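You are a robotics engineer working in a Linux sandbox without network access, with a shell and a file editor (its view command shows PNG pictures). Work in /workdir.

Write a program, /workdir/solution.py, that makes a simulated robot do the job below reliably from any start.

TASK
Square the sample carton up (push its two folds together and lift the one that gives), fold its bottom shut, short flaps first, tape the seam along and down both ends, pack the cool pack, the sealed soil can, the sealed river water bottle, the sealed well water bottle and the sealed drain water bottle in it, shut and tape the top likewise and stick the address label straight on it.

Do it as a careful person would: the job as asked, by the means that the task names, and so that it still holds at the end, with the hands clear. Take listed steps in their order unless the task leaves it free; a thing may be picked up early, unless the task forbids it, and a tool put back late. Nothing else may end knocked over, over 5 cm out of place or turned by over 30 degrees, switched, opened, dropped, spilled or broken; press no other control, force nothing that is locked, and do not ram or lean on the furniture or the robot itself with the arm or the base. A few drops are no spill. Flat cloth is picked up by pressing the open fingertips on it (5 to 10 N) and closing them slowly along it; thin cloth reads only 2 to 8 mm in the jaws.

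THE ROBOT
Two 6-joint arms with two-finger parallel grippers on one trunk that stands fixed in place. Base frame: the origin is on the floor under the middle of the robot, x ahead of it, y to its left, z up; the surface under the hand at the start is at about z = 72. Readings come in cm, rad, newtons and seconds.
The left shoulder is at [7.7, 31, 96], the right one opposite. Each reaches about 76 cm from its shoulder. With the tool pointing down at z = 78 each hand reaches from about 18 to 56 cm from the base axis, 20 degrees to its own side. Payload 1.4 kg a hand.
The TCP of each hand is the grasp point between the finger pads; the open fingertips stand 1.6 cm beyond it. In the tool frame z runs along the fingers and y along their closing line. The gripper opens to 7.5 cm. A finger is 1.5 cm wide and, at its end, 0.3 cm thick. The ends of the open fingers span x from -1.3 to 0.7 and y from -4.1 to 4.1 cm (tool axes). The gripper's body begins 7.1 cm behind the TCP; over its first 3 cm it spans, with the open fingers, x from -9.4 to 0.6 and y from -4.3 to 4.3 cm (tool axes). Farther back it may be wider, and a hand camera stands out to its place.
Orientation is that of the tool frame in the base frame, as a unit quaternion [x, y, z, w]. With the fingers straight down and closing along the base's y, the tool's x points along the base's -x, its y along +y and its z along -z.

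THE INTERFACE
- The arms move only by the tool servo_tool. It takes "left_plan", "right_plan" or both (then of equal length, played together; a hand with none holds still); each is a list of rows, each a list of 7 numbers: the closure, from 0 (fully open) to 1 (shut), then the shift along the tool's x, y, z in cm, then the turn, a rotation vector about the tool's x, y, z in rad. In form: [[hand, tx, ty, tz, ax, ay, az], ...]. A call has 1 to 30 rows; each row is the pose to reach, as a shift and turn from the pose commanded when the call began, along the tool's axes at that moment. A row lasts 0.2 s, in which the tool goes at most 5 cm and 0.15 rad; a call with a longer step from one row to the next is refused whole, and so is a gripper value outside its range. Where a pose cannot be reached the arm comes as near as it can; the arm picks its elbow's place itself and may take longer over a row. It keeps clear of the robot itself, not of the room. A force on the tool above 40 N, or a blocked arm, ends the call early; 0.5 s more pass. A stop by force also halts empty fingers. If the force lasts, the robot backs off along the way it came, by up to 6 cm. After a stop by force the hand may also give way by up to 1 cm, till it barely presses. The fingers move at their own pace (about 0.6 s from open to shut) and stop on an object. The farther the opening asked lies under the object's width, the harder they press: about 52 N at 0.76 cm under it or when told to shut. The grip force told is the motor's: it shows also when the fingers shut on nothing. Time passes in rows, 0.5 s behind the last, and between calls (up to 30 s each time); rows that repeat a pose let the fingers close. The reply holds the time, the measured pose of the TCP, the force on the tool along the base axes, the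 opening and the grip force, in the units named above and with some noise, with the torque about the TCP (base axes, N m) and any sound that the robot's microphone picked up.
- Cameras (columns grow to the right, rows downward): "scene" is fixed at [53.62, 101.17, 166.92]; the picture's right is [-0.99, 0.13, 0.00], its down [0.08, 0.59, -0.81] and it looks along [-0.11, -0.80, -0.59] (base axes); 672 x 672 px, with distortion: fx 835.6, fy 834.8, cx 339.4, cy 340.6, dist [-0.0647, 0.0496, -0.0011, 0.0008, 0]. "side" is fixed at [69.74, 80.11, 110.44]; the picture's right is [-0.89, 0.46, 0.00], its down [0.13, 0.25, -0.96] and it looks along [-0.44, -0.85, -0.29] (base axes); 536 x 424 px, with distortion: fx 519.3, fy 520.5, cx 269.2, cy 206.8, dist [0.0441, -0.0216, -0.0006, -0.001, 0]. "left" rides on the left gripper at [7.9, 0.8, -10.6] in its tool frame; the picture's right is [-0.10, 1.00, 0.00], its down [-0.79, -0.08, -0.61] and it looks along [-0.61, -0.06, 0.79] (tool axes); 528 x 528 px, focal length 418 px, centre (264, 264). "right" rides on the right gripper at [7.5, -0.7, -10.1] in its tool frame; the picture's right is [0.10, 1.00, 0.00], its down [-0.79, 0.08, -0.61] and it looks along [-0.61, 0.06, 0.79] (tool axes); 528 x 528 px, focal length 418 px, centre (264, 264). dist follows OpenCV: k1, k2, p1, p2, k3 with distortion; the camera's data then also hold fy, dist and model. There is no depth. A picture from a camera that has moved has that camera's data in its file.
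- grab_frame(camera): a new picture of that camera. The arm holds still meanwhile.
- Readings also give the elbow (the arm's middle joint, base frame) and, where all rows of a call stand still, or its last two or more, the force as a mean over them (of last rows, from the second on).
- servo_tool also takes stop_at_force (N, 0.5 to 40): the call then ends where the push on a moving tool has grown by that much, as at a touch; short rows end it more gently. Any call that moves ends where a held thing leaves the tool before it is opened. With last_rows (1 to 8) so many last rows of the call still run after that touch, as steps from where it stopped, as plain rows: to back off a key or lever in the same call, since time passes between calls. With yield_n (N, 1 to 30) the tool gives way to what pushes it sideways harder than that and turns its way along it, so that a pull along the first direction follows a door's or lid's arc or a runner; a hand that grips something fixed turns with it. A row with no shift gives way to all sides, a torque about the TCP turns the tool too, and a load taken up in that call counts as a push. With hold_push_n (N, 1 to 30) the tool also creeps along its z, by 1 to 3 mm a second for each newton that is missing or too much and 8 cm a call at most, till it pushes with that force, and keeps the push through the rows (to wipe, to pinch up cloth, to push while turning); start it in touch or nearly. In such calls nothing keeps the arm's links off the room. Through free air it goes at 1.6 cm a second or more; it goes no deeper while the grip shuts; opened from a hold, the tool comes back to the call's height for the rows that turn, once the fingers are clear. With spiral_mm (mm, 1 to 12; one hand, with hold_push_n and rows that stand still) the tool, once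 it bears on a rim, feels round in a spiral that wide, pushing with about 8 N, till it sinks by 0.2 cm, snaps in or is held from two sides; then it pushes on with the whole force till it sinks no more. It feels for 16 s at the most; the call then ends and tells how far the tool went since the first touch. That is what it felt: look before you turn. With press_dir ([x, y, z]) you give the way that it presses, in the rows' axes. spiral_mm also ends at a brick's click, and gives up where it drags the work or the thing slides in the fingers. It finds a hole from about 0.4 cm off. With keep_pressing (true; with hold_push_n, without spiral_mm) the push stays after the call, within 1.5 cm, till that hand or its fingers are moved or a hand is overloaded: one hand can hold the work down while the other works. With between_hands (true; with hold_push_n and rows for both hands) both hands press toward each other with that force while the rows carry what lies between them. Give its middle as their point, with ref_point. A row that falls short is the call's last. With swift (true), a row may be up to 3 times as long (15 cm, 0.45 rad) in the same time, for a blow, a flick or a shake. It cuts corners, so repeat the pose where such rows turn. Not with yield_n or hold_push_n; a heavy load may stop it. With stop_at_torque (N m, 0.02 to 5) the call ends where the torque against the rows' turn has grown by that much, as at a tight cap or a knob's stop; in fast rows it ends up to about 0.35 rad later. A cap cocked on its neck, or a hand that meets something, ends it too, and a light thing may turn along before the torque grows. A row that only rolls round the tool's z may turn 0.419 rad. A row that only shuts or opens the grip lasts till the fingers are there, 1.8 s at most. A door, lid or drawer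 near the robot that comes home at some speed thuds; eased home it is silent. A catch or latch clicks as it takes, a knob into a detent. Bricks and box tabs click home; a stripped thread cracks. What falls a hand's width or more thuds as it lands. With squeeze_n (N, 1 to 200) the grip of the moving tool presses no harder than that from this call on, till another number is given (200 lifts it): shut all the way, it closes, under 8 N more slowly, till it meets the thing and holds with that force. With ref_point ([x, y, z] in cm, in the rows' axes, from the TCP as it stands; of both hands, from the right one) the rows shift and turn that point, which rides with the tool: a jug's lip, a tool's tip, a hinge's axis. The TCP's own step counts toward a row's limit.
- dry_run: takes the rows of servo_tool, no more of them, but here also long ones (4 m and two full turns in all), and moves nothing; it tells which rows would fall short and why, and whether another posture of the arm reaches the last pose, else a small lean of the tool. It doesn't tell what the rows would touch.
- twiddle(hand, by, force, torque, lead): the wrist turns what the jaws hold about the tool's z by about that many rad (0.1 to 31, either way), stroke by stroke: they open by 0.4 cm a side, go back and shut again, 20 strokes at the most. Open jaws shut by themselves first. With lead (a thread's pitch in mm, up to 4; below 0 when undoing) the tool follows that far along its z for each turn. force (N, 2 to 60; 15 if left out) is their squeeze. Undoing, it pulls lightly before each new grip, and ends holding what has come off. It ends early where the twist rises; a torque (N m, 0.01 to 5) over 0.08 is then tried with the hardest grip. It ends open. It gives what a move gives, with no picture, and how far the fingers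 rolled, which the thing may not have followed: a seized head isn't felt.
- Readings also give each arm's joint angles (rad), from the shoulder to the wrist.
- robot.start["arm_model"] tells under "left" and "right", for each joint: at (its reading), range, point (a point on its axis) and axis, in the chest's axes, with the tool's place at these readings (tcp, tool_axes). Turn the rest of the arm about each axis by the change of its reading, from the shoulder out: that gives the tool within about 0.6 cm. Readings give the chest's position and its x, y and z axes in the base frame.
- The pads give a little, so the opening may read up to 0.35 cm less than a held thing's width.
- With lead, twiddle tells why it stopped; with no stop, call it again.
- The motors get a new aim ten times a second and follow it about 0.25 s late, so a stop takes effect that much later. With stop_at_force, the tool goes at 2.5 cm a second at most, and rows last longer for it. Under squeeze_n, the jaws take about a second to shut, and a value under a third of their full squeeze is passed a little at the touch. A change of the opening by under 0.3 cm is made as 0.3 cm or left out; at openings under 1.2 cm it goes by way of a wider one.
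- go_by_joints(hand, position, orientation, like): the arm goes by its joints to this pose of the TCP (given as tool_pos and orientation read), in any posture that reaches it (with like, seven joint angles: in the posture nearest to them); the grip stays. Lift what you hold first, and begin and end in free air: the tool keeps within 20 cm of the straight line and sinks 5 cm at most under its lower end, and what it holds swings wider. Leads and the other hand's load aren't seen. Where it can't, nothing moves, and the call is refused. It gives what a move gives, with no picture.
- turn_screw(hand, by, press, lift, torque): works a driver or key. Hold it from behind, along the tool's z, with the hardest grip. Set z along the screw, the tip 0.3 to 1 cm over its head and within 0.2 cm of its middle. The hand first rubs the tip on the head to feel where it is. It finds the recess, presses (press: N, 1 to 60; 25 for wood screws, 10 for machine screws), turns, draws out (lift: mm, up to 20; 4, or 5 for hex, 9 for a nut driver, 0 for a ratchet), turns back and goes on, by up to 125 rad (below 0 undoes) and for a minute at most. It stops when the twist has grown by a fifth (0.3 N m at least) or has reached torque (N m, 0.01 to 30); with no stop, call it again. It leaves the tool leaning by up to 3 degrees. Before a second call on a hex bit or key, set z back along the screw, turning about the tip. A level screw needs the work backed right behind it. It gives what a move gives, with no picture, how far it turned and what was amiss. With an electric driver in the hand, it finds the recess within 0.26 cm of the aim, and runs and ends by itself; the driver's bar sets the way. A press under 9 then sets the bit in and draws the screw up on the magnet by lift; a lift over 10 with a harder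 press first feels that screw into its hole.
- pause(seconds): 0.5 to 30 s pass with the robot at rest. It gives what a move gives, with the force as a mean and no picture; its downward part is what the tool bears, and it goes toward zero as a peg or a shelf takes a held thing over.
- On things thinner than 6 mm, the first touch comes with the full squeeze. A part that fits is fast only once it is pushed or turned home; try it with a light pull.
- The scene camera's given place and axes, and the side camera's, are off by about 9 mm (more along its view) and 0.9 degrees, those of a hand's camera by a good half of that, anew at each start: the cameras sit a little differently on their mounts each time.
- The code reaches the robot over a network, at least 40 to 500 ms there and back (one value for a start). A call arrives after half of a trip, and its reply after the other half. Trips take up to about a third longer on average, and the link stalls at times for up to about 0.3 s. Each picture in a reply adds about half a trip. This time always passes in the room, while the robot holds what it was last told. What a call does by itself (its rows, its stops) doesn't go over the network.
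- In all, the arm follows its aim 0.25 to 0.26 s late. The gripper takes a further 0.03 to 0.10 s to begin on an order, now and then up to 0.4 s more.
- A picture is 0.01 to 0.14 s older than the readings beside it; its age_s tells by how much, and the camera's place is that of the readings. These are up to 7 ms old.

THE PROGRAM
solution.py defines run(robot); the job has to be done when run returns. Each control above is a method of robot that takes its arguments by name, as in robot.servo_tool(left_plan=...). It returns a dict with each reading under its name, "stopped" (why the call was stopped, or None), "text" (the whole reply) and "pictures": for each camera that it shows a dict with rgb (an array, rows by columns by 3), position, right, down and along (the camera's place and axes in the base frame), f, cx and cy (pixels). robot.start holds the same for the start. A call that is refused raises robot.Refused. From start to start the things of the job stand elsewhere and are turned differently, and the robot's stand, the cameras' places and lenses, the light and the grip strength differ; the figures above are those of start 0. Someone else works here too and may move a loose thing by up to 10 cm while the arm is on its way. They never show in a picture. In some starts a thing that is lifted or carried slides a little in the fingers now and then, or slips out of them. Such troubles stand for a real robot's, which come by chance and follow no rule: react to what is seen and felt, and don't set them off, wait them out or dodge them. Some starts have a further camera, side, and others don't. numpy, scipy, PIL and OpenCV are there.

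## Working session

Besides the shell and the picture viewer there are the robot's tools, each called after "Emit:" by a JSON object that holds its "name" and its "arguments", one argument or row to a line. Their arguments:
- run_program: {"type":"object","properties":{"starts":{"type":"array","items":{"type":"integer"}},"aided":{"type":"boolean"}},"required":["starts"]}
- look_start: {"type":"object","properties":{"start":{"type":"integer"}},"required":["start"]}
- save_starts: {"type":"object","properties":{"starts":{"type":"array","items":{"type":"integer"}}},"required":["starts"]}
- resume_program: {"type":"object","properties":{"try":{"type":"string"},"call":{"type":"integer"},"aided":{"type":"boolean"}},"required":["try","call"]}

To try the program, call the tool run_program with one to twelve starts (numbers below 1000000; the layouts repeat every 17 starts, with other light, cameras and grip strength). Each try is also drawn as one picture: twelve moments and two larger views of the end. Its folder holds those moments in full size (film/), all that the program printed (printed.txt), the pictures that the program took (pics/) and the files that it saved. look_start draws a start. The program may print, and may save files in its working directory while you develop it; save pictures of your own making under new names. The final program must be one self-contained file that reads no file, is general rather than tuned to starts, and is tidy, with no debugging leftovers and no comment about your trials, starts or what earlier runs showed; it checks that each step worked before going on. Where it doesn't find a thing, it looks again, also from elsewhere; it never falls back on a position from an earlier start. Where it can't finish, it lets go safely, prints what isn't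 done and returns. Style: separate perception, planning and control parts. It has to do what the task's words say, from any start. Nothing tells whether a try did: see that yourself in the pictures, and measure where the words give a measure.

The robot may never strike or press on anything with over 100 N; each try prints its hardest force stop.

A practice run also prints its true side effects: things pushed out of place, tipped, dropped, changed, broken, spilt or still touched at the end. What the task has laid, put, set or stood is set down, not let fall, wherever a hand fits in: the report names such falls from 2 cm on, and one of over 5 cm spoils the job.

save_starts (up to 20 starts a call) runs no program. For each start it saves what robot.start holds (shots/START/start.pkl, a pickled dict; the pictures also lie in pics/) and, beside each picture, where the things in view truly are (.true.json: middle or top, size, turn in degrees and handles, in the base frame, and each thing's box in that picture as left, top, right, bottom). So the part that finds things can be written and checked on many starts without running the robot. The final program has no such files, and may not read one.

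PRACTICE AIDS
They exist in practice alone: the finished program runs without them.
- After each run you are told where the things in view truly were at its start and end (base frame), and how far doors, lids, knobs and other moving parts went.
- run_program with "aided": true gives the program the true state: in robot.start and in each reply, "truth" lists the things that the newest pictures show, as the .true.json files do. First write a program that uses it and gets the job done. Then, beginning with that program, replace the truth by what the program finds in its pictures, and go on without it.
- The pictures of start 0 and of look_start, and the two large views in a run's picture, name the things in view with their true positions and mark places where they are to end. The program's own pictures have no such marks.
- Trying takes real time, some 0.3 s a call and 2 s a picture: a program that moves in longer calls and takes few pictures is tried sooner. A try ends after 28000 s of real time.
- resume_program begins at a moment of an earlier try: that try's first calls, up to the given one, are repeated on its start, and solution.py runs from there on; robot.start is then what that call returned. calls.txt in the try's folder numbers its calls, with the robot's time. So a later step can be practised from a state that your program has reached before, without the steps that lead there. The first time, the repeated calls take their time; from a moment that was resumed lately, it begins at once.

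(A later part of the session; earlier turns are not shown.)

```bash
cd /workdir; cat src/n_tape.py; cat src/g_gun.py
```

```text
class Taper(Folder):
    """Handling the tape gun, and taping a seam."""

    WALL_FORCE, TOP_FORCE = 6.0, 7.5
    SILENCE = 2.7                        # tape that is being laid is heard at least once in so many cm
    line = steer = 0.0                   # where the roller is to run, across the seam, and the aim that keeps it there
    heard_at = None                      # where the roller was when the tape was last heard
    taped = False                        # a whole strip is laid, and not yet inspected

    def grasp_gun(self, hold):
        hands, gun = self.hands, self.world.gun
        self.travel(RIGHT, on_gun(gun.place, hold).raised(6.5))
        gun.place = self.confirm(gun, RIGHT)
        grip = on_gun(gun.place, hold)
        hands.descend(RIGHT, grip.raised(4), grip)
        hands.grip(RIGHT, 0)
        if abs(hold.gap - 2.2 - hands.gap(RIGHT)) > 0.5:
            raise Setback('the tape gun is not in the fingers')
        return grip.opened(0)

    def release_gun(self, hold, place):
        self.world.gun.place = place
        self.hands.grip(RIGHT, hold.gap)
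        self.hands.move(1.5, right=on_gun(place, hold).raised(7))

    def shift_gun(self, goals, merits):
        hold, path = plan_gun_shift(self.world, self.arms[RIGHT], goals, merits)
        self.grasp_gun(hold)
        self.hands.move(0.8, 3, right=[on_gun(place, hold).opened(0) for place in path])
        self.release_gun(hold, path[-1])
        self.find(self.world.gun, [RIGHT])

    def stage_gun(self):
        """Slide the gun to where the hand can take it as taping needs it. Returns whether it lies there."""
        world, arm = self.world, self.arms[RIGHT]
        self.find(world.gun, [RIGHT])
        world.gun_home = world.gun_home or world.gun.place
        for attempt in range(4):
            ready = room_to_lift(arm, [world.gun.place], world.solids(world.gun))[0] > 0.6
            if ready and (attempt or self.work or off_work([world.gun.place]) > 24):
                return True
            goals = staging_places(world, arm)
            if not goals:
                break
            self.shift_gun(*goals)
        return False

    def return_gun(self):
        """Slide the gun back to its own place."""
        world = self.world
        self.find(world.gun, [RIGHT])
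        goals = places_about(world.gun_home, 2, 1, np.arange(-12, 13, 6))
        for limit in (0.45, 0.65, 0.75):
            if misplacement(world.gun.place, world.gun_home) > limit:
                self.shift_gun(goals, -3 * np.array([misplacement(goal, world.gun_home) for goal in goals]))
        if misplacement(world.gun.place, world.gun_home) > 0.9:
            raise Setback('the tape gun is not back in its place')

    def take_gun(self):
        grip = self.grasp_gun(GUN_GRIP)
        self.hands.loads[RIGHT] = HELD_GUN
        self.hands.move(1.0, right=[grip.raised(height) for height in (0.5, 13)])

    def lay_gun(self):
        hands, place = self.hands, self.world.gun.place
        grip = on_gun(place, GUN_GRIP).opened(0)
        self.travel(RIGHT, grip.raised(13), without=(self.world.gun,))
        hands.move(1.2, right=grip.raised(2.5))
        hands.move(CREEP, right=[grip, grip.raised(-0.3).pushing(-HELD_GUN.weight * Z, at=HELD_GUN.centre)])
        hands.loads[RIGHT] = Load()
        hands.targets[RIGHT] = hands.targets[RIGHT].slack()
        self.release_gun(GUN_GRIP, place)

    def roll(self, *stops, speed=0.45):
        """Lead the roller through (u, height, force) stops, steering it along its line. Returns its true u and height."""
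        hands, box = self.hands, self.world.carton
        hands.sounds = ''
        hands.move(speed, 2.5, right=[roller_at(box, *stop).shifted((self.line + self.steer) * box.place.v) for stop in stops])
        u, v, height = box.place.local(hands.pose(RIGHT).point(HELD_ROLLER)) - box.top * Z
        off = np.hypot(u - stops[-1][0], height - stops[-1][1])
        if abs(v - self.line) > 3 or off > 4.5:
            raise Setback('the roller has left the seam')
        self.steer += (0.7 if off < 2 else 0.3) * (self.line - v)
        if hands.heard('rip'):
            self.heard_at = np.array([u, height])
        return u, height

    def seek(self, first, *stops):
        """The tape takes only close to the seam: go over some stops again, further aside each time, till it is heard."""
        line = self.line
        for aside in (1.1, -1.1, 2.2, -2.2):
            self.line = line + aside
            self.roll(first)
            self.heard_at = None
            for stop in stops:
                reached = self.roll(stop)
            if self.heard_at is not None:
                return reached
        raise Setback('the tape does not take')

    def lay(self, stops):
        """Roll the strip on through stops, listening to it. Returns the roller's last u and height."""
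        for index, stop in enumerate(stops):
            reached = self.roll(stop)
            if index > 1 and norm(reached - self.heard_at) > self.SILENCE:
                reached = self.seek(*stops[max(0, index - 3):index + 1])
            if self.hands.heard('snap'):
                raise Setback('the tape has torn')
        return reached

    def roll_up_right_end(self):
        """Start the strip on the right wall and bring it over the edge. Returns the roller's place on the top."""
        push, self.line, self.steer, self.heard_at = -self.WALL_FORCE * X, 0.0, 0.0, None
        off, on = (ROLLER_U + 1, -TAPE_DOWN, ZERO), (ROLLER_U, -TAPE_DOWN, push)
        self.roll(off)
        wall, _ = self.roll((ROLLER_U, -TAPE_DOWN, ZERO), on, speed=CREEP)
        if abs(wall - ROLLER_U) > 2:
            raise Setback('the carton gave way to the roller')
        if self.heard_at is None:
            self.seek(off, on, on)
        self.lay([(wall, height, push) for height in np.linspace(-TAPE_DOWN + 0.4, -1, 3)])
        self.roll((wall, -0.2, push / 2))
        for height in np.arange(0.8, 3.5, 0.5):
            if self.roll((wall, height, push / 2.5))[0] < wall - 1.5:
                return self.roll((wall - 2.2, height, ZERO), (wall - 2.2, ROLLER_RADIUS, -self.TOP_FORCE * Z))
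        raise Setback('the roller did not get over the edge')

    def roll_down_left_end(self, top):
        """Bring the strip over the left edge and down the wall, and tip the gun till its blade cuts."""
        push, level = self.WALL_FORCE * X, top - ROLLER_RADIUS
        for u in np.arange(-END_U + 1, -END_U - 4, -0.6):
            if self.roll((u, top, -self.WALL_FORCE * Z))[1] < top - 0.7:
                break
        self.roll((-ROLLER_U - 0.4, level - 2.3, ZERO))
        wall, _ = self.roll((-ROLLER_U, level - 2.3, push), speed=CREEP)
        if self.hands.heard('snap'):
            raise Setback('the tape has torn')
        wall, _ = self.lay([(wall, level - depth, push) for depth in np.linspace(2, TAPE_DOWN - 0.4, 3)])
        end, sounds = level - TAPE_DOWN, ''
        for lean in np.arange(END_LEAN, CUT_LEAN - 7, -4):
            self.roll((wall, end, push, lean))
            sounds += self.hands.sounds
            if sounds.rfind('snap') > sounds.rfind('rip'):
                return self.roll((wall, end, ZERO, lean), (wall - 3, end, ZERO, lean), speed=1)
        raise Setback('the tape was not cut')

    def tape_seam(self):
        """With the flaps held shut: run the tape up the right end, along the seam and down the left end."""
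        hands, box, press = self.hands, self.world.carton, -self.TOP_FORCE * Z
        holder = hands.targets[LEFT].slack()
        above, pin = self.way(PIN_DOWN, box, other=taping_spheres(self.arms[RIGHT], box))
        self.travel(RIGHT, roller_at(box, ROLLER_U + 4, -TAPE_DOWN), without=(self.world.gun,))
        edge, top = self.roll_up_right_end()
        self.lay([(u, top, press - 0.7 * X) for u in np.linspace(edge - 1, HANDOVER_U, 5)])
        self.roll((HANDOVER_U, top, 1.3 * press))
        hands.move(1.2, left=[holder, holder.raised(4), above, pin.raised(1.5)])
        hands.move(CREEP, left=[pin, pin.pushing(-3 * Z)])
        if hands.lag(LEFT)[2] < -1.2:
            raise Setback('the carton is not under the finger')
        hands.bear_down(LEFT, hold_force(box))
        _, top = self.lay([(u, top, press) for u in np.linspace(HANDOVER_U, -END_U + 2, 11)])
        self.roll_down_left_end(top)
        hands.move(1.2, left=[pin, above, above.raised(5)])
        self.park(LEFT)
        hands.move(1.5, right=hands.targets[RIGHT].raised(TAPE_DOWN + 5))

    def seal(self):
        """Shut the long flaps and tape them; then see that they stay shut by themselves."""
        if not self.taped:
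            if not self.stage_gun():
                raise Setback('the tape gun cannot be taken')
            self.shut_longs()
            self.find_box(2, 2, (RIGHT,))
            self.take_gun()
            self.tape_seam()
            self.taped = True
            self.lay_gun()
        self.park(*HANDS)
        shut = self.world.carton.at(angles=[90] * 4)
        box = self.find_box(2, 5, or_else=[shut, shut.at(angles=[87, 48, 87, 48])])
        self.taped = False
        if min(box.angles[FAR_SIDE], box.angles[NEAR_SIDE]) < 80:
            raise Setback('the tape does not hold')
        self.world.carton = box.at(angles=[90] * 4)


# ---- shifting the tape gun

WORK_AREA = np.array([45, -8, TABLE_Z])


def room_at_gun(arm, hold, places, solids, lifts=(0, 6), **conditions):
    """The room for the hand that holds the gun at these places, and over them."""
    rots = np.array([place.rot for place in places])
    pos = np.array([place.origin for place in places]) + rots @ (hold.pos + GUN_MID * Z)
    return np.min([ease(arm, pos + lift * Z, rots @ hold.rot, hold.gap, solids, **conditions) for lift in lifts], 0)


def room_to_lift(arm, places, solids):
    """The room for taking the gun as it is held for taping."""
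    return np.minimum(room_at_gun(arm, GUN_GRIP, places, solids, (0,)),
                      room_at_gun(arm, GUN_GRIP, places, solids, (4, 9, 14), held=HELD_GUN.spheres))


def gun_spheres(places):
    return np.array([place.world(GUN_SPHERES[:, :3] + GUN_MID * Z) for place in places])


def gun_fits(world, places):
    """Whether the gun may lie at these places: on the table, and no nearer to anything than it is."""
    rooms = clearance(gun_spheres([world.gun.place, *places]), GUN_SPHERES[:, 3], world.solids(world.gun))
    plate = np.array([place.world([[-3, -2, 0], [-3, 2, 0], [12, -4, 0], [4, 4, 0]]) for place in places])
    return (rooms[1:] > min(1.8, rooms[0] - 0.2)) & (world.table.inset(plate).min(-1) > 0)


def off_work(places):
    return norm(gun_spheres(places) - WORK_AREA).min(-1)


def misplacement(place, home):
    """1 where a thing begins to be out of place."""
    return max(place.distance(home) / 5, abs(wrap(place.yaw - home.yaw)) / 30)


def places_about(place, reach, step, turns):
    shifts = np.arange(-reach, reach + 1, step)
    return [place.moved(*change) for change in grid(shifts, shifts, turns)]


def plan_gun_shift(world, arm, goals, merits):
    """The hold and the places through which to slide the gun to the best of the goals.

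    Where no single hold goes all the way, the path ends at a place from which another one does.
    """
    start, solids, order = world.gun.place, world.solids(world.gun), np.argsort(-merits)[:150]
    paths = [[start.toward(goals[index], share) for share in np.linspace(0, 1, 5)] for index in order]
    stops = [place for path in paths for place in path]
    merits = np.where(gun_fits(world, stops).reshape(-1, 5).all(1), merits[order], -np.inf)
    rooms = np.array([room_at_gun(arm, hold, stops, solids).reshape(-1, 5) for hold in GUN_HOLDS])
    onward = np.minimum.accumulate(rooms[..., ::-1], -1)[..., ::-1].max(0)
    rooms = np.minimum(np.minimum.accumulate(rooms, -1), onward)
    total = np.where(rooms > -0.8, merits[:, None] + np.minimum(rooms, 2) - [np.inf, 1.8, 1.7, 1.6, 0], -np.inf)
    total -= np.linspace(0, 0.4, len(GUN_HOLDS))[:, None, None]
    if total.max() == -np.inf:
        raise Setback('no way to shift the tape gun')
    hold, path, last = np.unravel_index(total.argmax(), total.shape)
    return GUN_HOLDS[hold], paths[path][:last + 1]


def staging_places(world, arm):
    """Places near its own, and off the work area, where the gun can be taken for taping; and their merits."""
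    places = places_about(world.gun_home, 18, 2, np.arange(-75, 76, 7.5))
    places = [place for place, fits in zip(places, gun_fits(world, places)) if fits]
    rooms = room_to_lift(arm, places, world.solids(world.gun))
    places, rooms = [place for place, room in zip(places, rooms) if room > 1], rooms[rooms > 1]
    if not places:
        return None
    misplaced = np.array([misplacement(place, world.gun_home) for place in places])
    return places, np.minimum(rooms, 2.6) + np.minimum(off_work(places), 30) / 4 - misplaced
```

```bash
cd /workdir; cat src/c_control.py; cat src/z_job.py
```

```text
# =====================================================================================================
# Control
# =====================================================================================================

CREEP = 0.25                             # cm in a row: slow enough to touch hard things gently


class Stopped(Setback):
    """The robot ended a move early."""


class Load:
    """What a hand holds: its weight, its centre and covering spheres, in the tool frame."""

    def __init__(self, weight=0.0, centre=ZERO, spheres=np.zeros((0, 4))):
        self.weight, self.centre, self.spheres = weight, centre, spheres

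    def wrench(self, rot):
        force = self.weight * Z + 0 * rot[..., 0]
        return np.concatenate([force, np.cross(rot @ self.centre / 100, force)], -1)


class Hands:
    """Moves both hands to true poses, allowing for the arms' offsets, softness and friction."""

    ROW_SHIFT, ROW_TURN, CALL_ROWS = 4.5, 0.14, 30

    def __init__(self, robot):
        self.robot, self.reading = robot, robot.start
        self.arms = {hand: Arm(hand) for hand in HANDS}
        self.loads = {hand: Load() for hand in HANDS}
        self.drag = {hand: np.zeros(6) for hand in HANDS}       # -1..1: which way each joint last moved
        self.droop = {hand: np.zeros(6) for hand in HANDS}      # how far the joints rest off their command
        self.command = {hand: self.read_pose(hand) for hand in HANDS}
        self.targets = {hand: Target(*self.command[hand], FULL_GAP) for hand in HANDS}
        self.sounds = ''

    def call(self, name, **arguments):
        try:
            reply = getattr(self.robot, name)(**arguments)
        except self.robot.Refused as refusal:
            raise Setback(f'{name} was refused: {refusal}') from None
        if 'left_tool_pos' in reply:
            self.reading = reply
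        self.sounds += reply['text']
        return reply

    # ---- readings

    def read_pose(self, hand):
        rot = Rotation.from_quat(self.reading[hand + '_orientation']).as_matrix()
        return np.array(self.reading[hand + '_tool_pos'], float), rot

    def read_joints(self, hand):
        return self.arms[hand].solve(*self.read_pose(hand))[0]

    def wrench(self, hand):
        target = self.targets[hand]
        return target.wrench + self.loads[hand].wrench(target.rot)

    def joints(self, hand):
        q = self.read_joints(hand)
        return q + self.arms[hand].bending(q, self.wrench(hand), self.drag[hand])

    def pose(self, hand):
        """Where the hand truly is."""
        return Target(*self.arms[hand].pose(self.joints(hand)), self.gap(hand))

    def gap(self, hand):
        return float(self.reading[hand + '_finger_gap'])

    def lag(self, hand, offset=TIP):
        """How far a point of the tool has stayed off its target."""
        return self.pose(hand).point(offset) - self.targets[hand].point(offset)

    def spheres(self, hand):
        """Centres and radii that cover an arm and its load."""
        pose, held = self.pose(hand), self.loads[hand].spheres
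        centres = self.arms[hand].spheres(self.joints(hand), self.gap(hand))
        return np.vstack([centres, pose.pos + held[:, :3] @ pose.rot.T]), np.r_[WIDE_RADII, held[:, 3]]

    def heard(self, word):
        return word in self.sounds

    # ---- moves

    def adopt(self, hand):
        """Take the present pose as the hand's target."""
        pose = self.pose(hand)
        self.targets[hand] = Target(pose.pos, pose.rot, self.targets[hand].gap)

    def move(self, speed=2.0, turn_rate=7.0, ramp=1.0, rest=1, options=None, **ways):
        """Go straight through each hand's way points, the hands in step.

        speed, turn_rate and ramp bound the cm, degrees and newtons of change in one row.
        """
        ways = {hand: way if isinstance(way, list) else [way] for hand, way in ways.items()}
        now = {hand: self.targets[hand] for hand in ways}
        paths = {hand: [] for hand in ways}
        for index in range(max(map(len, ways.values()))):
            ahead, rows = {}, 1
            for hand, way in ways.items():
                a, b = now[hand], way[min(index, len(way) - 1)]
                ahead[hand] = b if b.gap is not None else b.opened(a.gap)
                rows = max(rows, norm(b.pos - a.pos) / speed, norm(b.wrench[:3] - a.wrench[:3]) / ramp,
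                           math.degrees(norm(to_rotvec(a.rot.T @ b.rot))) / turn_rate)
            rows = math.ceil(rows - 1e-6)
            for hand in ways:
                paths[hand] += [now[hand].toward(ahead[hand], (row + 1) / rows) for row in range(rows)]
            now = ahead
        self.play({hand: path + path[-1:] * rest for hand, path in paths.items()}, options)

    def follow(self, hand, postures, gap, pace=1.0):
        """Go through postures, straight in joint space."""
        arm, path, self.droop[hand] = self.arms[hand], [], np.zeros(6)
        for a, b in zip(postures, postures[1:]):
            line = arm.pose(np.linspace(a, b, 8))[0]
            rows = math.ceil(max(np.abs(b - a).max() / 0.11, norm(np.diff(line, axis=0)).sum() / 3.5, 1) / pace)
            path += [Target(*arm.pose(a + (b - a) * min(1, row / rows)), gap) for row in range(1, rows + 2)]
        self.play({hand: path + path[-1:]})

    def grip(self, hand, gap, rest=2, **options):
        self.play({hand: [self.targets[hand].opened(gap)] * (1 + rest)}, options)

    def bear_down(self, hand, force):
        """Press down where the hand is, but not so hard that the robot takes the arm's giving for a jam."""
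        arm, target = self.arms[hand], self.targets[hand].slack()
        q = arm.solve(target.pos, target.rot)[0]
        give = norm(arm.pose(q + arm.torques(q, target.pushing(-Z).wrench) / STIFFNESS)[0] - target.pos)
        for share in (1, 0.85, 0.7):
            with suppress(Stopped):
                return self.move(**{hand: target.pushing(-share * min(force, 2.4 / max(0.01, give - 0.55)) * Z)})
        raise Setback('the hand cannot bear down')

    def relax(self, *hands):
        """Let the hands' push fade."""
        self.move(**{hand: self.targets[hand].slack() for hand in hands})

    def settle(self, *hands, within=0.5):
        """In free air: learn how far the joints rest off their targets and make up for it."""
        off = [hand for hand in hands if norm(self.lag(hand)) > within]
        for hand in off:
            target = self.targets[hand]
            error = self.arms[hand].solve(target.pos, target.rot)[0] - self.joints(hand)
            error[np.abs(error) < 0.004] = 0
            self.droop[hand] = np.clip(self.droop[hand] + 0.85 * error, -0.035, 0.035)
            self.drag[hand] = np.where(error, np.sign(error), self.drag[hand])
        if off:
            self.move(**{hand: self.targets[hand] for hand in off})

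    def descend(self, hand, *way):
        """Come down to a target that lies close over something hard."""
        self.move(1.2, **{hand: [*way[:-1], way[-1].raised(1.4)]})
        self.settle(hand, within=0.4)
        self.move(CREEP, **{hand: way[-1]})

    def skim(self, hand, start, way):
        """Go a level way in short steps, keeping the height closely, till something holds the hand back."""
        trim = 0.0
        for distance in np.arange(0, norm(way), 0.6):
            self.move(CREEP, **{hand: start.shifted(distance * unit(way) + trim * Z)})
            if self.lag(hand) @ unit(way) < -0.7:
                return
            trim -= 0.7 * (self.lag(hand)[2] + trim)
        raise Setback('nothing was felt')

    def commands(self, hand, path):
        """The poses to ask for so that the soft arm comes to the path's targets."""
        arm, path = self.arms[hand], [self.targets[hand]] + path
        rots = np.array([target.rot for target in path])
        q, leeway = arm.solve(np.array([target.pos for target in path]), rots)
        if leeway.min() < min(leeway[0], 0) - 0.15:
            raise Setback('a way is out of reach')
        wrench = np.array([target.wrench for target in path]) + self.loads[hand].wrench(rots)
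        drags = [self.drag[hand]]
        for step in np.diff(q, axis=0):
            drags.append(np.clip(drags[-1] + step / math.radians(0.4), -1, 1))
        self.drag[hand], drags = drags[-1], np.array(drags)
        q += arm.torques(q, wrench) / STIFFNESS + STICTION * drags + self.droop[hand] - arm.bending(q, wrench, drags)
        return list(zip(*arm.pose(np.clip(q[1:], JOINT_LOW + 0.01, JOINT_HIGH - 0.01))))

    def play(self, paths, options=None):
        """Send each hand's targets as rows; a row is split where its command would step too far."""
        wanted = {hand: self.commands(hand, path) for hand, path in paths.items()}
        now, rows = {hand: self.command[hand] for hand in paths}, []
        for index in range(len(next(iter(paths.values())))):
            steps = {hand: (wanted[hand][index][0] - pos, to_rotvec(rot.T @ wanted[hand][index][1]))
                     for hand, (pos, rot) in now.items()}
            parts = math.ceil(max(1, *(max(norm(shift) / self.ROW_SHIFT, norm(twist) / self.ROW_TURN)
                                       for shift, twist in steps.values())))
            for share in np.arange(1, parts + 1) / parts:
                rows.append({hand: (pos + share * steps[hand][0], rot @ from_rotvec(share * steps[hand][1]),
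                                    paths[hand][index]) for hand, (pos, rot) in now.items()})
            now = {hand: wanted[hand][index] for hand in paths}
        for first in range(0, len(rows), self.CALL_ROWS):
            self.send(rows[first:first + self.CALL_ROWS], options or {})

    def send(self, rows, options):
        plans = {}
        for hand in rows[0]:
            origin, axes = self.command[hand]
            plans[hand + '_plan'] = [
                [float(np.clip(1 - target.gap / FULL_GAP, 0, 1)), *((pos - origin) @ axes).tolist(),
                 *to_rotvec(axes.T @ rot).tolist()] for pos, rot, target in (row[hand] for row in rows)]
        reply = self.call('servo_tool', **plans, **options)
        for hand, (pos, rot, target) in rows[-1].items():
            self.command[hand], self.targets[hand] = (pos, rot), target
        trouble = reply['stopped'] or next((key for key in reply if 'out of reach' in key), None)
        if trouble:
            for hand in HANDS if reply['stopped'] else rows[-1]:
                self.command[hand] = self.read_pose(hand)
                self.adopt(hand)
            raise Stopped(trouble)




class Job(Labeller):
    """The whole job. Each step goes by what was last seen, so that it can be begun again after a setback."""

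    TRIES = 4

    def __init__(self, robot):
        super().__init__(robot)
        self.flat_place, self.zone, self.steps_done = None, NO_SPHERES, 0

    def steps(self):
        return [('find everything on the table', self.survey),
                ('make room', self.make_room),
                ('square the carton up', self.open_carton),
                ('stand it up', self.stand_up),
                ('fold the short bottom flaps', self.fold_shorts),
                ('fold the long bottom flaps', self.fold_longs),
                ('tape the bottom', self.seal),
                ('turn the box over', self.turn_over),
                ('pack the samples', self.fill_box),
                ('fold the short top flaps', self.fold_shorts),
                ('fold the long top flaps', self.fold_longs),
                ('tape the top', self.seal),
                ('take the label', self.take_label),
                ('stick the label on', self.stick_label),
                ('put the tape gun back', self.return_gun)]

    def make_room(self):
        """Lay the gun ready, choose where to work and clear that space."""
        self.stage_gun()
        self.flat_place, self.work, self.zone = plan_layout(self.world, self.arms)
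        self.clear(self.zone)
        self.park(*HANDS)

    def fill_box(self):
        self.zone = NO_SPHERES
        self.pack()

    def let_go(self):
        """Come out of whatever the hands were doing, lay the gun down if it is held, and park."""
        hands = self.hands
        with suppress(Setback):
            hands.relax(*HANDS)
        if hands.loads[RIGHT].weight > 1 and hands.gap(RIGHT) < 1:
            hands.loads[RIGHT] = Load()
        for hand in (RIGHT, LEFT):
            self.withdraw(hand)
        self.park(LEFT)
        if hands.loads[RIGHT].weight == HELD_GUN.weight:
            self.lay_gun()
        self.park(RIGHT)

    def take_step(self, name, step):
        """Returns whether the step has worked, at once or after setbacks."""
        before = self.world.carton
        for attempt in range(self.TRIES):
            try:
                if attempt:
                    self.let_go()
                if attempt and self.steps_done:
                    self.find_carton(before)
                if self.steps_done > 1:
                    self.check_things()
                    self.clear(self.zone)
                before = self.world.carton if self.world.carton is self.world.flat else self.world.carton.at()
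                step()
                return True
            except Setback as setback:
                print(f'Setback while trying to {name}: {setback}')
        return False

    def run(self):
        for name, step in self.steps()[self.steps_done:]:
            if not self.take_step(name, step):
                break
            self.steps_done += 1
        with suppress(Setback):
            self.let_go()
        left = [name for name, _ in self.steps()[self.steps_done:]]
        print('Not done: ' + '; '.join(left) if left else 'The carton is packed, taped and labelled.')


def run(robot):
    Job(robot).run()
```

```bash
cd /workdir; cat dev/build; cat dev/summ; cat dev/lq; dev/build; sed -i 's/^STOP=.*/STOP=7/' dev/todo.py; head -3 dev/todo.py
```

```text
#!/bin/bash
# builds dev/sol.py from src; "build final" also writes solution.py
cat /workdir/src/[a-z]_*.py > /workdir/dev/sol.py
if [ "$1" = final ]; then cp /workdir/dev/sol.py /workdir/solution.py; else cp /workdir/dev/stub.py /workdir/solution.py; fi
python3 -m py_compile /workdir/dev/sol.py
python3 /workdir/dev/dups.py
#!/bin/bash
# summary of runs: checkpoints, setbacks, aborts
for d in /workdir/runs/$1*; do echo "--- $(basename $d): $(grep '^== ' $d/log.txt | awk '{printf "%s@%s ", $4, $3}')"; grep -h "Setback\|Trying\|ABORT\|Error\|MOVED\|Not done\|labelled\|thud\|FAILED" $d/log.txt | cut -c1-${2:-150}; done
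#!/bin/bash
# quiet log: hide uneventful single-hand moves
grep -v "^#[^|]*e-\?0\.[0-9],-\?0\.[0-9],-\?0\.[0-9] a[0-3] g[0-9.]* $" /workdir/runs/$1/log.txt | cut -c1-${3:-190} | tail -${2:-100}
from devrun import *
STOP=7
def things(j): print('   off',*[f'{t.name[:5]}{off(t)}' for t in j.world.things() if isinstance(t,Thing) and norm(np.nan_to_num(off(t))*[1,1,.2])>1.3])
```

Emit:
{"name": "resume_program", "arguments": {
  "try": "109_start2",
  "call": 305,
  "aided": true
}}

```text
start 2: the program ran to its end; ended at 791 s after 80 calls; force stops 0; side effects: none; picture: runs/117_start2/film.png
truly, at the start (base frame, cm): sample carton middle [33.2, -16.5, 72.2], turned -104.0 degrees; cool pack middle [47.6, 2.4, 73.2], turned 16.0 degrees; sample carton inside top [28.9, -15.4, 80.3], turned -104.0 degrees; sealed soil can middle [67.9, 14.2, 73.6], turned -102.0 degrees; sealed river water bottle middle [54.5, -6.1, 75.8], turned -73.0 degrees; sealed well water bottle middle [54.8, 12.8, 75.8], turned 154.0 degrees; sealed drain water bottle middle [60.1, -13.7, 75.8], turned -106.0 degrees; address label middle [67.8, -4.5, 79.5], turned -141.0 degrees; sample carton left wall middle [34.1, -13.1, 72.8], turned to 2.0 degrees (shut 90.0, open 0.0); sample carton left top flap middle [42.6, -15.2, 72.8], turned to 0.0 degrees (shut 90.0, open 0.0); sample carton front top flap middle [42.1, -18.7, 72.2], turned to 0.0 degrees (shut 90.0, open 0.0); sample carton left bottom flap middle [25.6, -10.9, 72.8], turned to 0.0 degrees (shut 90.0, open 0.0); sample carton front bottom flap middle [24.4, -14.2, 72.2], turned to 0.0 degrees (shut 90.0, open 0.0); sample carton back wall middle [29.3, -32.0, 73.1], turned to 178.0 degrees (shut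 90.0, open 0.0); sample carton back top flap middle [38.1, -34.2, 73.1], turned to 0.0 degrees (shut 90.0, open 0.0); sample carton back bottom flap middle [20.4, -29.7, 73.1], turned to 0.0 degrees (shut 90.0, open 0.0)
truly, at the end (base frame, cm): sample carton middle [34.9, -19.1, 85.1], turned -62.0 degrees; cool pack middle [60.1, -31.8, 73.2], turned 41.0 degrees; sample carton inside top [42.1, -15.2, 89.6], turned -62.0 degrees; sealed soil can middle [67.9, 14.2, 73.6], turned -102.0 degrees; sealed river water bottle middle [64.0, 1.9, 75.8], turned -101.0 degrees; sealed well water bottle middle [54.8, 12.8, 75.8], turned 154.0 degrees; sealed drain water bottle middle [62.5, -13.4, 75.8], turned -111.0 degrees; address label middle [67.8, -4.5, 79.5], turned -141.0 degrees; red tape gun middle [24.5, -61.5, 74.9], turned 55.0 degrees; sample carton front bottom flap middle [37.8, -17.6, 92.7], turned to 53.2 degrees (shut 90.0, open 0.0); carton leaflet middle [39.9, -66.3, 85.3], turned -134.0 degrees; sample carton right bottom flap middle [46.0, -22.1, 89.9], turned to 88.8 degrees (shut 90.0, open 0.0); sample carton right wall middle [47.8, -25.8, 85.1], turned to 87.6 degrees (shut 90.0, open 0.0); sample carton right top flap middle [47.8, -25.7, 76.4], turned to 0.8 degrees (shut 90.0, open 0.0); sample carton left bottom flap middle [38.5, -8.9, 89.9], turned to 88.8 degrees (shut 90.0, open 0.0); sample carton back bottom flap middle [46.7, -13.4, 92.7], turned to 52.9 degrees (shut 90.0, open 0.0)
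truly, parts that move: sample carton left wall turns from 90 (shut) to 0 (open) degrees: 2 at the start, 2 to 88 on the way, 87.6 at the end; sample carton left top flap turns from 90 (shut) to 0 (open) degrees: 0 at the start, -1.1 to 0 on the way, -1.1 at the end; sample carton front top flap turns from 90 (shut) to 0 (open) degrees: 0 at the start, 0 to 0.8 on the way, 0.7 at the end; sample carton left bottom flap turns from 90 (shut) to 0 (open) degrees: 0 at the start, 0 to 90 on the way, 88.8 at the end; sample carton front bottom flap turns from 90 (shut) to 0 (open) degrees: 0 at the start, 0 to 90.3 on the way, 53.2 at the end; sample carton back wall turns from 90 (shut) to 0 (open) degrees: 178 at the start, 92 to 178 on the way, 92.3 at the end; sample carton back top flap turns from 90 (shut) to 0 (open) degrees: 0 at the start, 0 to 0 on the way, 0 at the end; sample carton back bottom flap turns from 90 (shut) to 0 (open) degrees: 0 at the start, 0 to 90.3 on the way, 52.9 at the end
```

```bash
cd /workdir; dev/summ 117; cut -c1-200 runs/117_start2/log.txt | head -90
```

```text
--- 117_start2: 6@385 end@385 
Setback while trying to tape the bottom: stopped in row 10 (right hand): the held thing left the tool; the commanded pose is now the measured one
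MOVED tape gun 0.05092592164874077 [ 10.8  -1.2 -24. ]
Setback while trying to tape the bottom: the tape gun is not to be seen
MOVED tape gun 0.05092592164874077 [ 10.8  -1.2 -24. ]
Setback while trying to tape the bottom: the tape gun is not to be seen
MOVED tape gun 0.03425925597548485 [ 10.8  -1.2 -24. ]
Setback while trying to tape the bottom: the tape gun is not to be seen
== checkpoint 385 6 tape the bottom FAILED cpu=5 t=791
resume (np.float64(0.02692582403567376), '/workdir/runs/109_start2/state/305.pkl', 305)
#308 look_at:2303 R 21,-53,91 e0.2,0.7,-1.8 a2 g7.5 
   T [34.1, -23.1, 85.1] yaw -56 tilt 90 | Bb=28 Bw=92 Fb=37 Lb=88 Lw=88
#309 look_at:2303 R 21,-53,91 e0.2,0.7,-1.8 a2 g7.5 
   find tape gun [ 11.  -56.4 356.7] err [-0.1 -0.  -0.3] [0.65, 0.46]
#311 approach:2262 L 42,-12,102 e-0.4,0.0,-0.2 a1 g5.6 
   T [34.1, -23.1, 85.1] yaw -56 tilt 90 | Rb=88
#312 approach:2262 R 37,-25,101 e0.3,0.2,-0.5 a2 g0.0 
   T [34.1, -23.1, 85.1] yaw -56 tilt 90 | Rw=88
#313 approach:2262 R 37,-25,101 e0.3,-0.1,-0.8 a0 g0.0 
#317 shut_longs:2861 L 42,-12,97 e-0.4,0.0,-0.1 a1 g5.6 | R 37,-25,96 e0.7,-0.1,-0.5 a1 g0.0 
#318 shut_longs:2863 L 37,-14,91 e-0.4,-1.0,0.4 a2 g5.5 F-0,-0,-7 | R 41,-23,91 e1.3,0.2,-0.1 a2 g0.0 F0,0,-7 
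   T [33.9, -23.5, 85.1] yaw -52 tilt 90 | Bb=90 Fb=90 Lb=90 Rb=90
#319 bear_down:731 L 37,-14,91 e-0.4,-1.0,0.5 a2 g5.5 F0,0,-14 
#320 shut_longs:2865 R 39,-29,96 e0.4,-0.1,-0.7 a1 g0.0 
#322 look_at:2303 R 29,-20,111 e0.1,0.2,-0.8 a2 g7.5 
#323 look_at:2303 R 29,-20,112 e0.2,0.2,-0.6 a2 g7.5 
   box  [ 40.4 -18.9 -52.2  88.4  90.   90.3  90.   90. ] err [-0.2 -0.2 -0.2  0.6  0.   0.   0.  -0.3] (np.float64(1.0063897763578276), 2)
#325 grasp_gun:2880 R 6,-58,79 e0.6,1.4,-2.1 a2 g4.4 
#326 grasp_gun:2880 R 6,-58,79 e-0.1,0.4,-0.6 a1 g4.4 
#329 descend:752 R 7,-57,74 e-0.1,-0.0,-0.8 a0 g4.4 
#330 descend:753 R 7,-57,74 e0.1,-0.1,-0.7 a1 g4.4 
#331 descend:754 R 7,-57,73 e0.1,-0.5,-0.2 a1 g4.4 
#332 grasp_gun:2884 R 7,-57,73 e0.1,-0.2,-0.3 a0 g2.2 
#333 take_gun:2930 R 7,-57,86 e0.3,0.3,-0.6 a0 g2.2 | roller 24.6,-37.9,-3.1 
#334 tape_seam:3020 R 49,-43,101 e-27.7,-16.7,-12.0 a126 g0.0 | roller 17.5,-21.3,0.8 STOP stopped in row 10 (right hand): the held thing left the tool; the commanded pose is now th
   T [34.7, -24.6, 85.1] yaw -52 tilt 90 | Bb=81 Fb=76
Setback while trying to tape the bottom: stopped in row 10 (right hand): the held thing left the tool; the commanded pose is now the measured one
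#336 let_go:3216 L 38,-17,93 e-0.3,0.4,-0.7 a2 g5.6 | R 21,-59,89 e0.8,0.3,0.9 a3 g0.0 | roller 17.6,-20.5,2.6 
   T [34.7, -24.6, 85.1] yaw -52 tilt 90 | Bb=79 Fb=73
#337 withdraw:2268 R 21,-59,89 e0.3,0.1,0.4 a1 g1.6 
#338 withdraw:2268 L 38,-17,93 e-0.4,0.3,-0.5 a2 g7.2 
   T [34.8, -24.5, 85.1] yaw -52 tilt 90 | Bb=76 Fb=66
#339 withdraw:2276 L 36,-14,96 e-0.7,0.8,-1.6 a5 g7.2 
   T [33.7, -23.3, 85.1] yaw -49 tilt 90 | Bb=54 Fb=53
#340 park:2253 L 37,51,111 e0.1,-0.1,3.3 a5 g7.2 
   T [34.9, -19.1, 85.1] yaw -62 tilt 90 |
#341 park:2253 R 37,-51,111 e0.1,0.1,0.1 a0 g1.6 
#343 look_at:2303 R 26,-17,109 e-0.2,0.3,0.2 a1 g7.5 
   box  [ 42.3 -15.6 -62.   89.1  86.5  53.   87.9  55.5] err [ 0.  -0.1  0.   1.  -2.3  0.1 -0.9  2.3] (np.float64(0.9536082474226805), 2)
MOVED tape gun 0.05092592164874077 [ 10.8  -1.2 -24. ]
#347 look_at:2303 R 19,-52,94 e-0.1,-0.0,-0.1 a0 g7.5 
#348 look_at:2303 R 19,-52,94 e-0.1,-0.0,-0.1 a0 g7.5 
#350 look_at:2303 R 25,-49,95 e-0.1,0.1,-0.1 a0 g7.5 
   find tape gun [ 11.4 -56.  356.7] err [-13.1   5.5 -58.3] [0.12, 0.4]
Setback while trying to tape the bottom: the tape gun is not to be seen
#353 let_go:3216 L 37,51,111 e0.0,-0.1,3.4 a5 g7.2 | R 25,-49,95 e-0.1,0.1,-0.1 a0 g7.5 
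#354 withdraw:2268 R 25,-49,95 e-0.1,0.1,-0.1 a0 g7.5 
#355 withdraw:2268 L 37,51,111 e0.0,-0.1,3.4 a5 g7.5 
#356 park:2253 L 37,51,111 e0.0,-0.1,3.4 a5 g7.5 
#357 park:2253 R 37,-51,111 e-0.0,-0.0,0.1 a0 g7.5 
#358 park:2253 R 37,-51,111 e0.0,-0.0,0.1 a0 g7.5 
#360 look_at:2303 R 34,-27,115 e-0.0,0.1,0.1 a1 g7.5 
#361 look_at:2303 R 33,-25,115 e-0.1,0.0,-0.0 a1 g7.5 
   box  [ 42.4 -15.9 -62.2  88.5  84.9  60.8  86.4  58.1] err [ 0.1 -0.4 -0.2  0.4 -3.9  7.9 -2.4  4.9] (np.float64(0.9375), 2)
MOVED tape gun 0.05092592164874077 [ 10.8  -1.2 -24. ]
#365 look_at:2303 R 20,-49,97 e-0.0,0.0,-0.1 a0 g7.5 
#367 look_at:2303 R 23,-55,91 e0.1,0.1,0.1 a0 g7.5 
   find tape gun [ 11.4 -56.  356.7] err [-13.1   5.5 -58.3] [0.07, 0.41]
Setback while trying to tape the bottom: the tape gun is not to be seen
#370 let_go:3216 L 37,51,111 e0.0,-0.1,3.4 a5 g7.5 | R 23,-55,91 e0.1,0.1,0.1 a0 g7.5 
#371 withdraw:2268 R 23,-55,91 e0.1,0.1,0.1 a0 g7.5 
#372 withdraw:2268 L 37,51,111 e0.0,-0.1,3.5 a5 g7.5 
#373 park:2253 L 37,51,111 e0.0,-0.1,3.4 a5 g7.5 
#374 park:2253 R 35,-52,107 e0.0,0.0,-0.1 a0 g7.5 
#375 park:2253 R 37,-51,111 e0.0,0.0,-0.0 a0 g7.5 
#377 look_at:2303 R 32,-21,115 e-0.0,0.1,-0.1 a0 g7.5 
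#378 look_at:2303 R 29,-17,115 e-0.1,-0.1,0.1 a0 g7.5 
   box  [ 42.4 -15.7 -62.2  89.9  83.3  52.   85.5  61.7] err [ 0.1 -0.2 -0.2  1.8 -5.5 -0.9 -3.3  8.5] (np.float64(0.9730392156862745), 2)
MOVED tape gun 0.03425925597548485 [ 10.8  -1.2 -24. ]
#382 look_at:2303 R 20,-52,99 e-0.3,0.2,-0.2 a1 g7.5 
#384 look_at:2303 R 20,-44,94 e-0.0,-0.0,0.2 a1 g7.5 
   find tape gun [ 11.4 -56.  356.7] err [-13.1   5.5 -58.3] [-0.02, 0.44]
Setback while trying to tape the bottom: the tape gun is not to be seen
   off leafl[-2.5  1.8  0.3] tape [-13.1   5.5 -58.3] river[-2.  -1.9  0. ] drain[-2.2 -0.6  0. ]
== checkpoint 385 6 tape the bottom FAILED cpu=5 t=791
== checkpoint 385 end t=791
```

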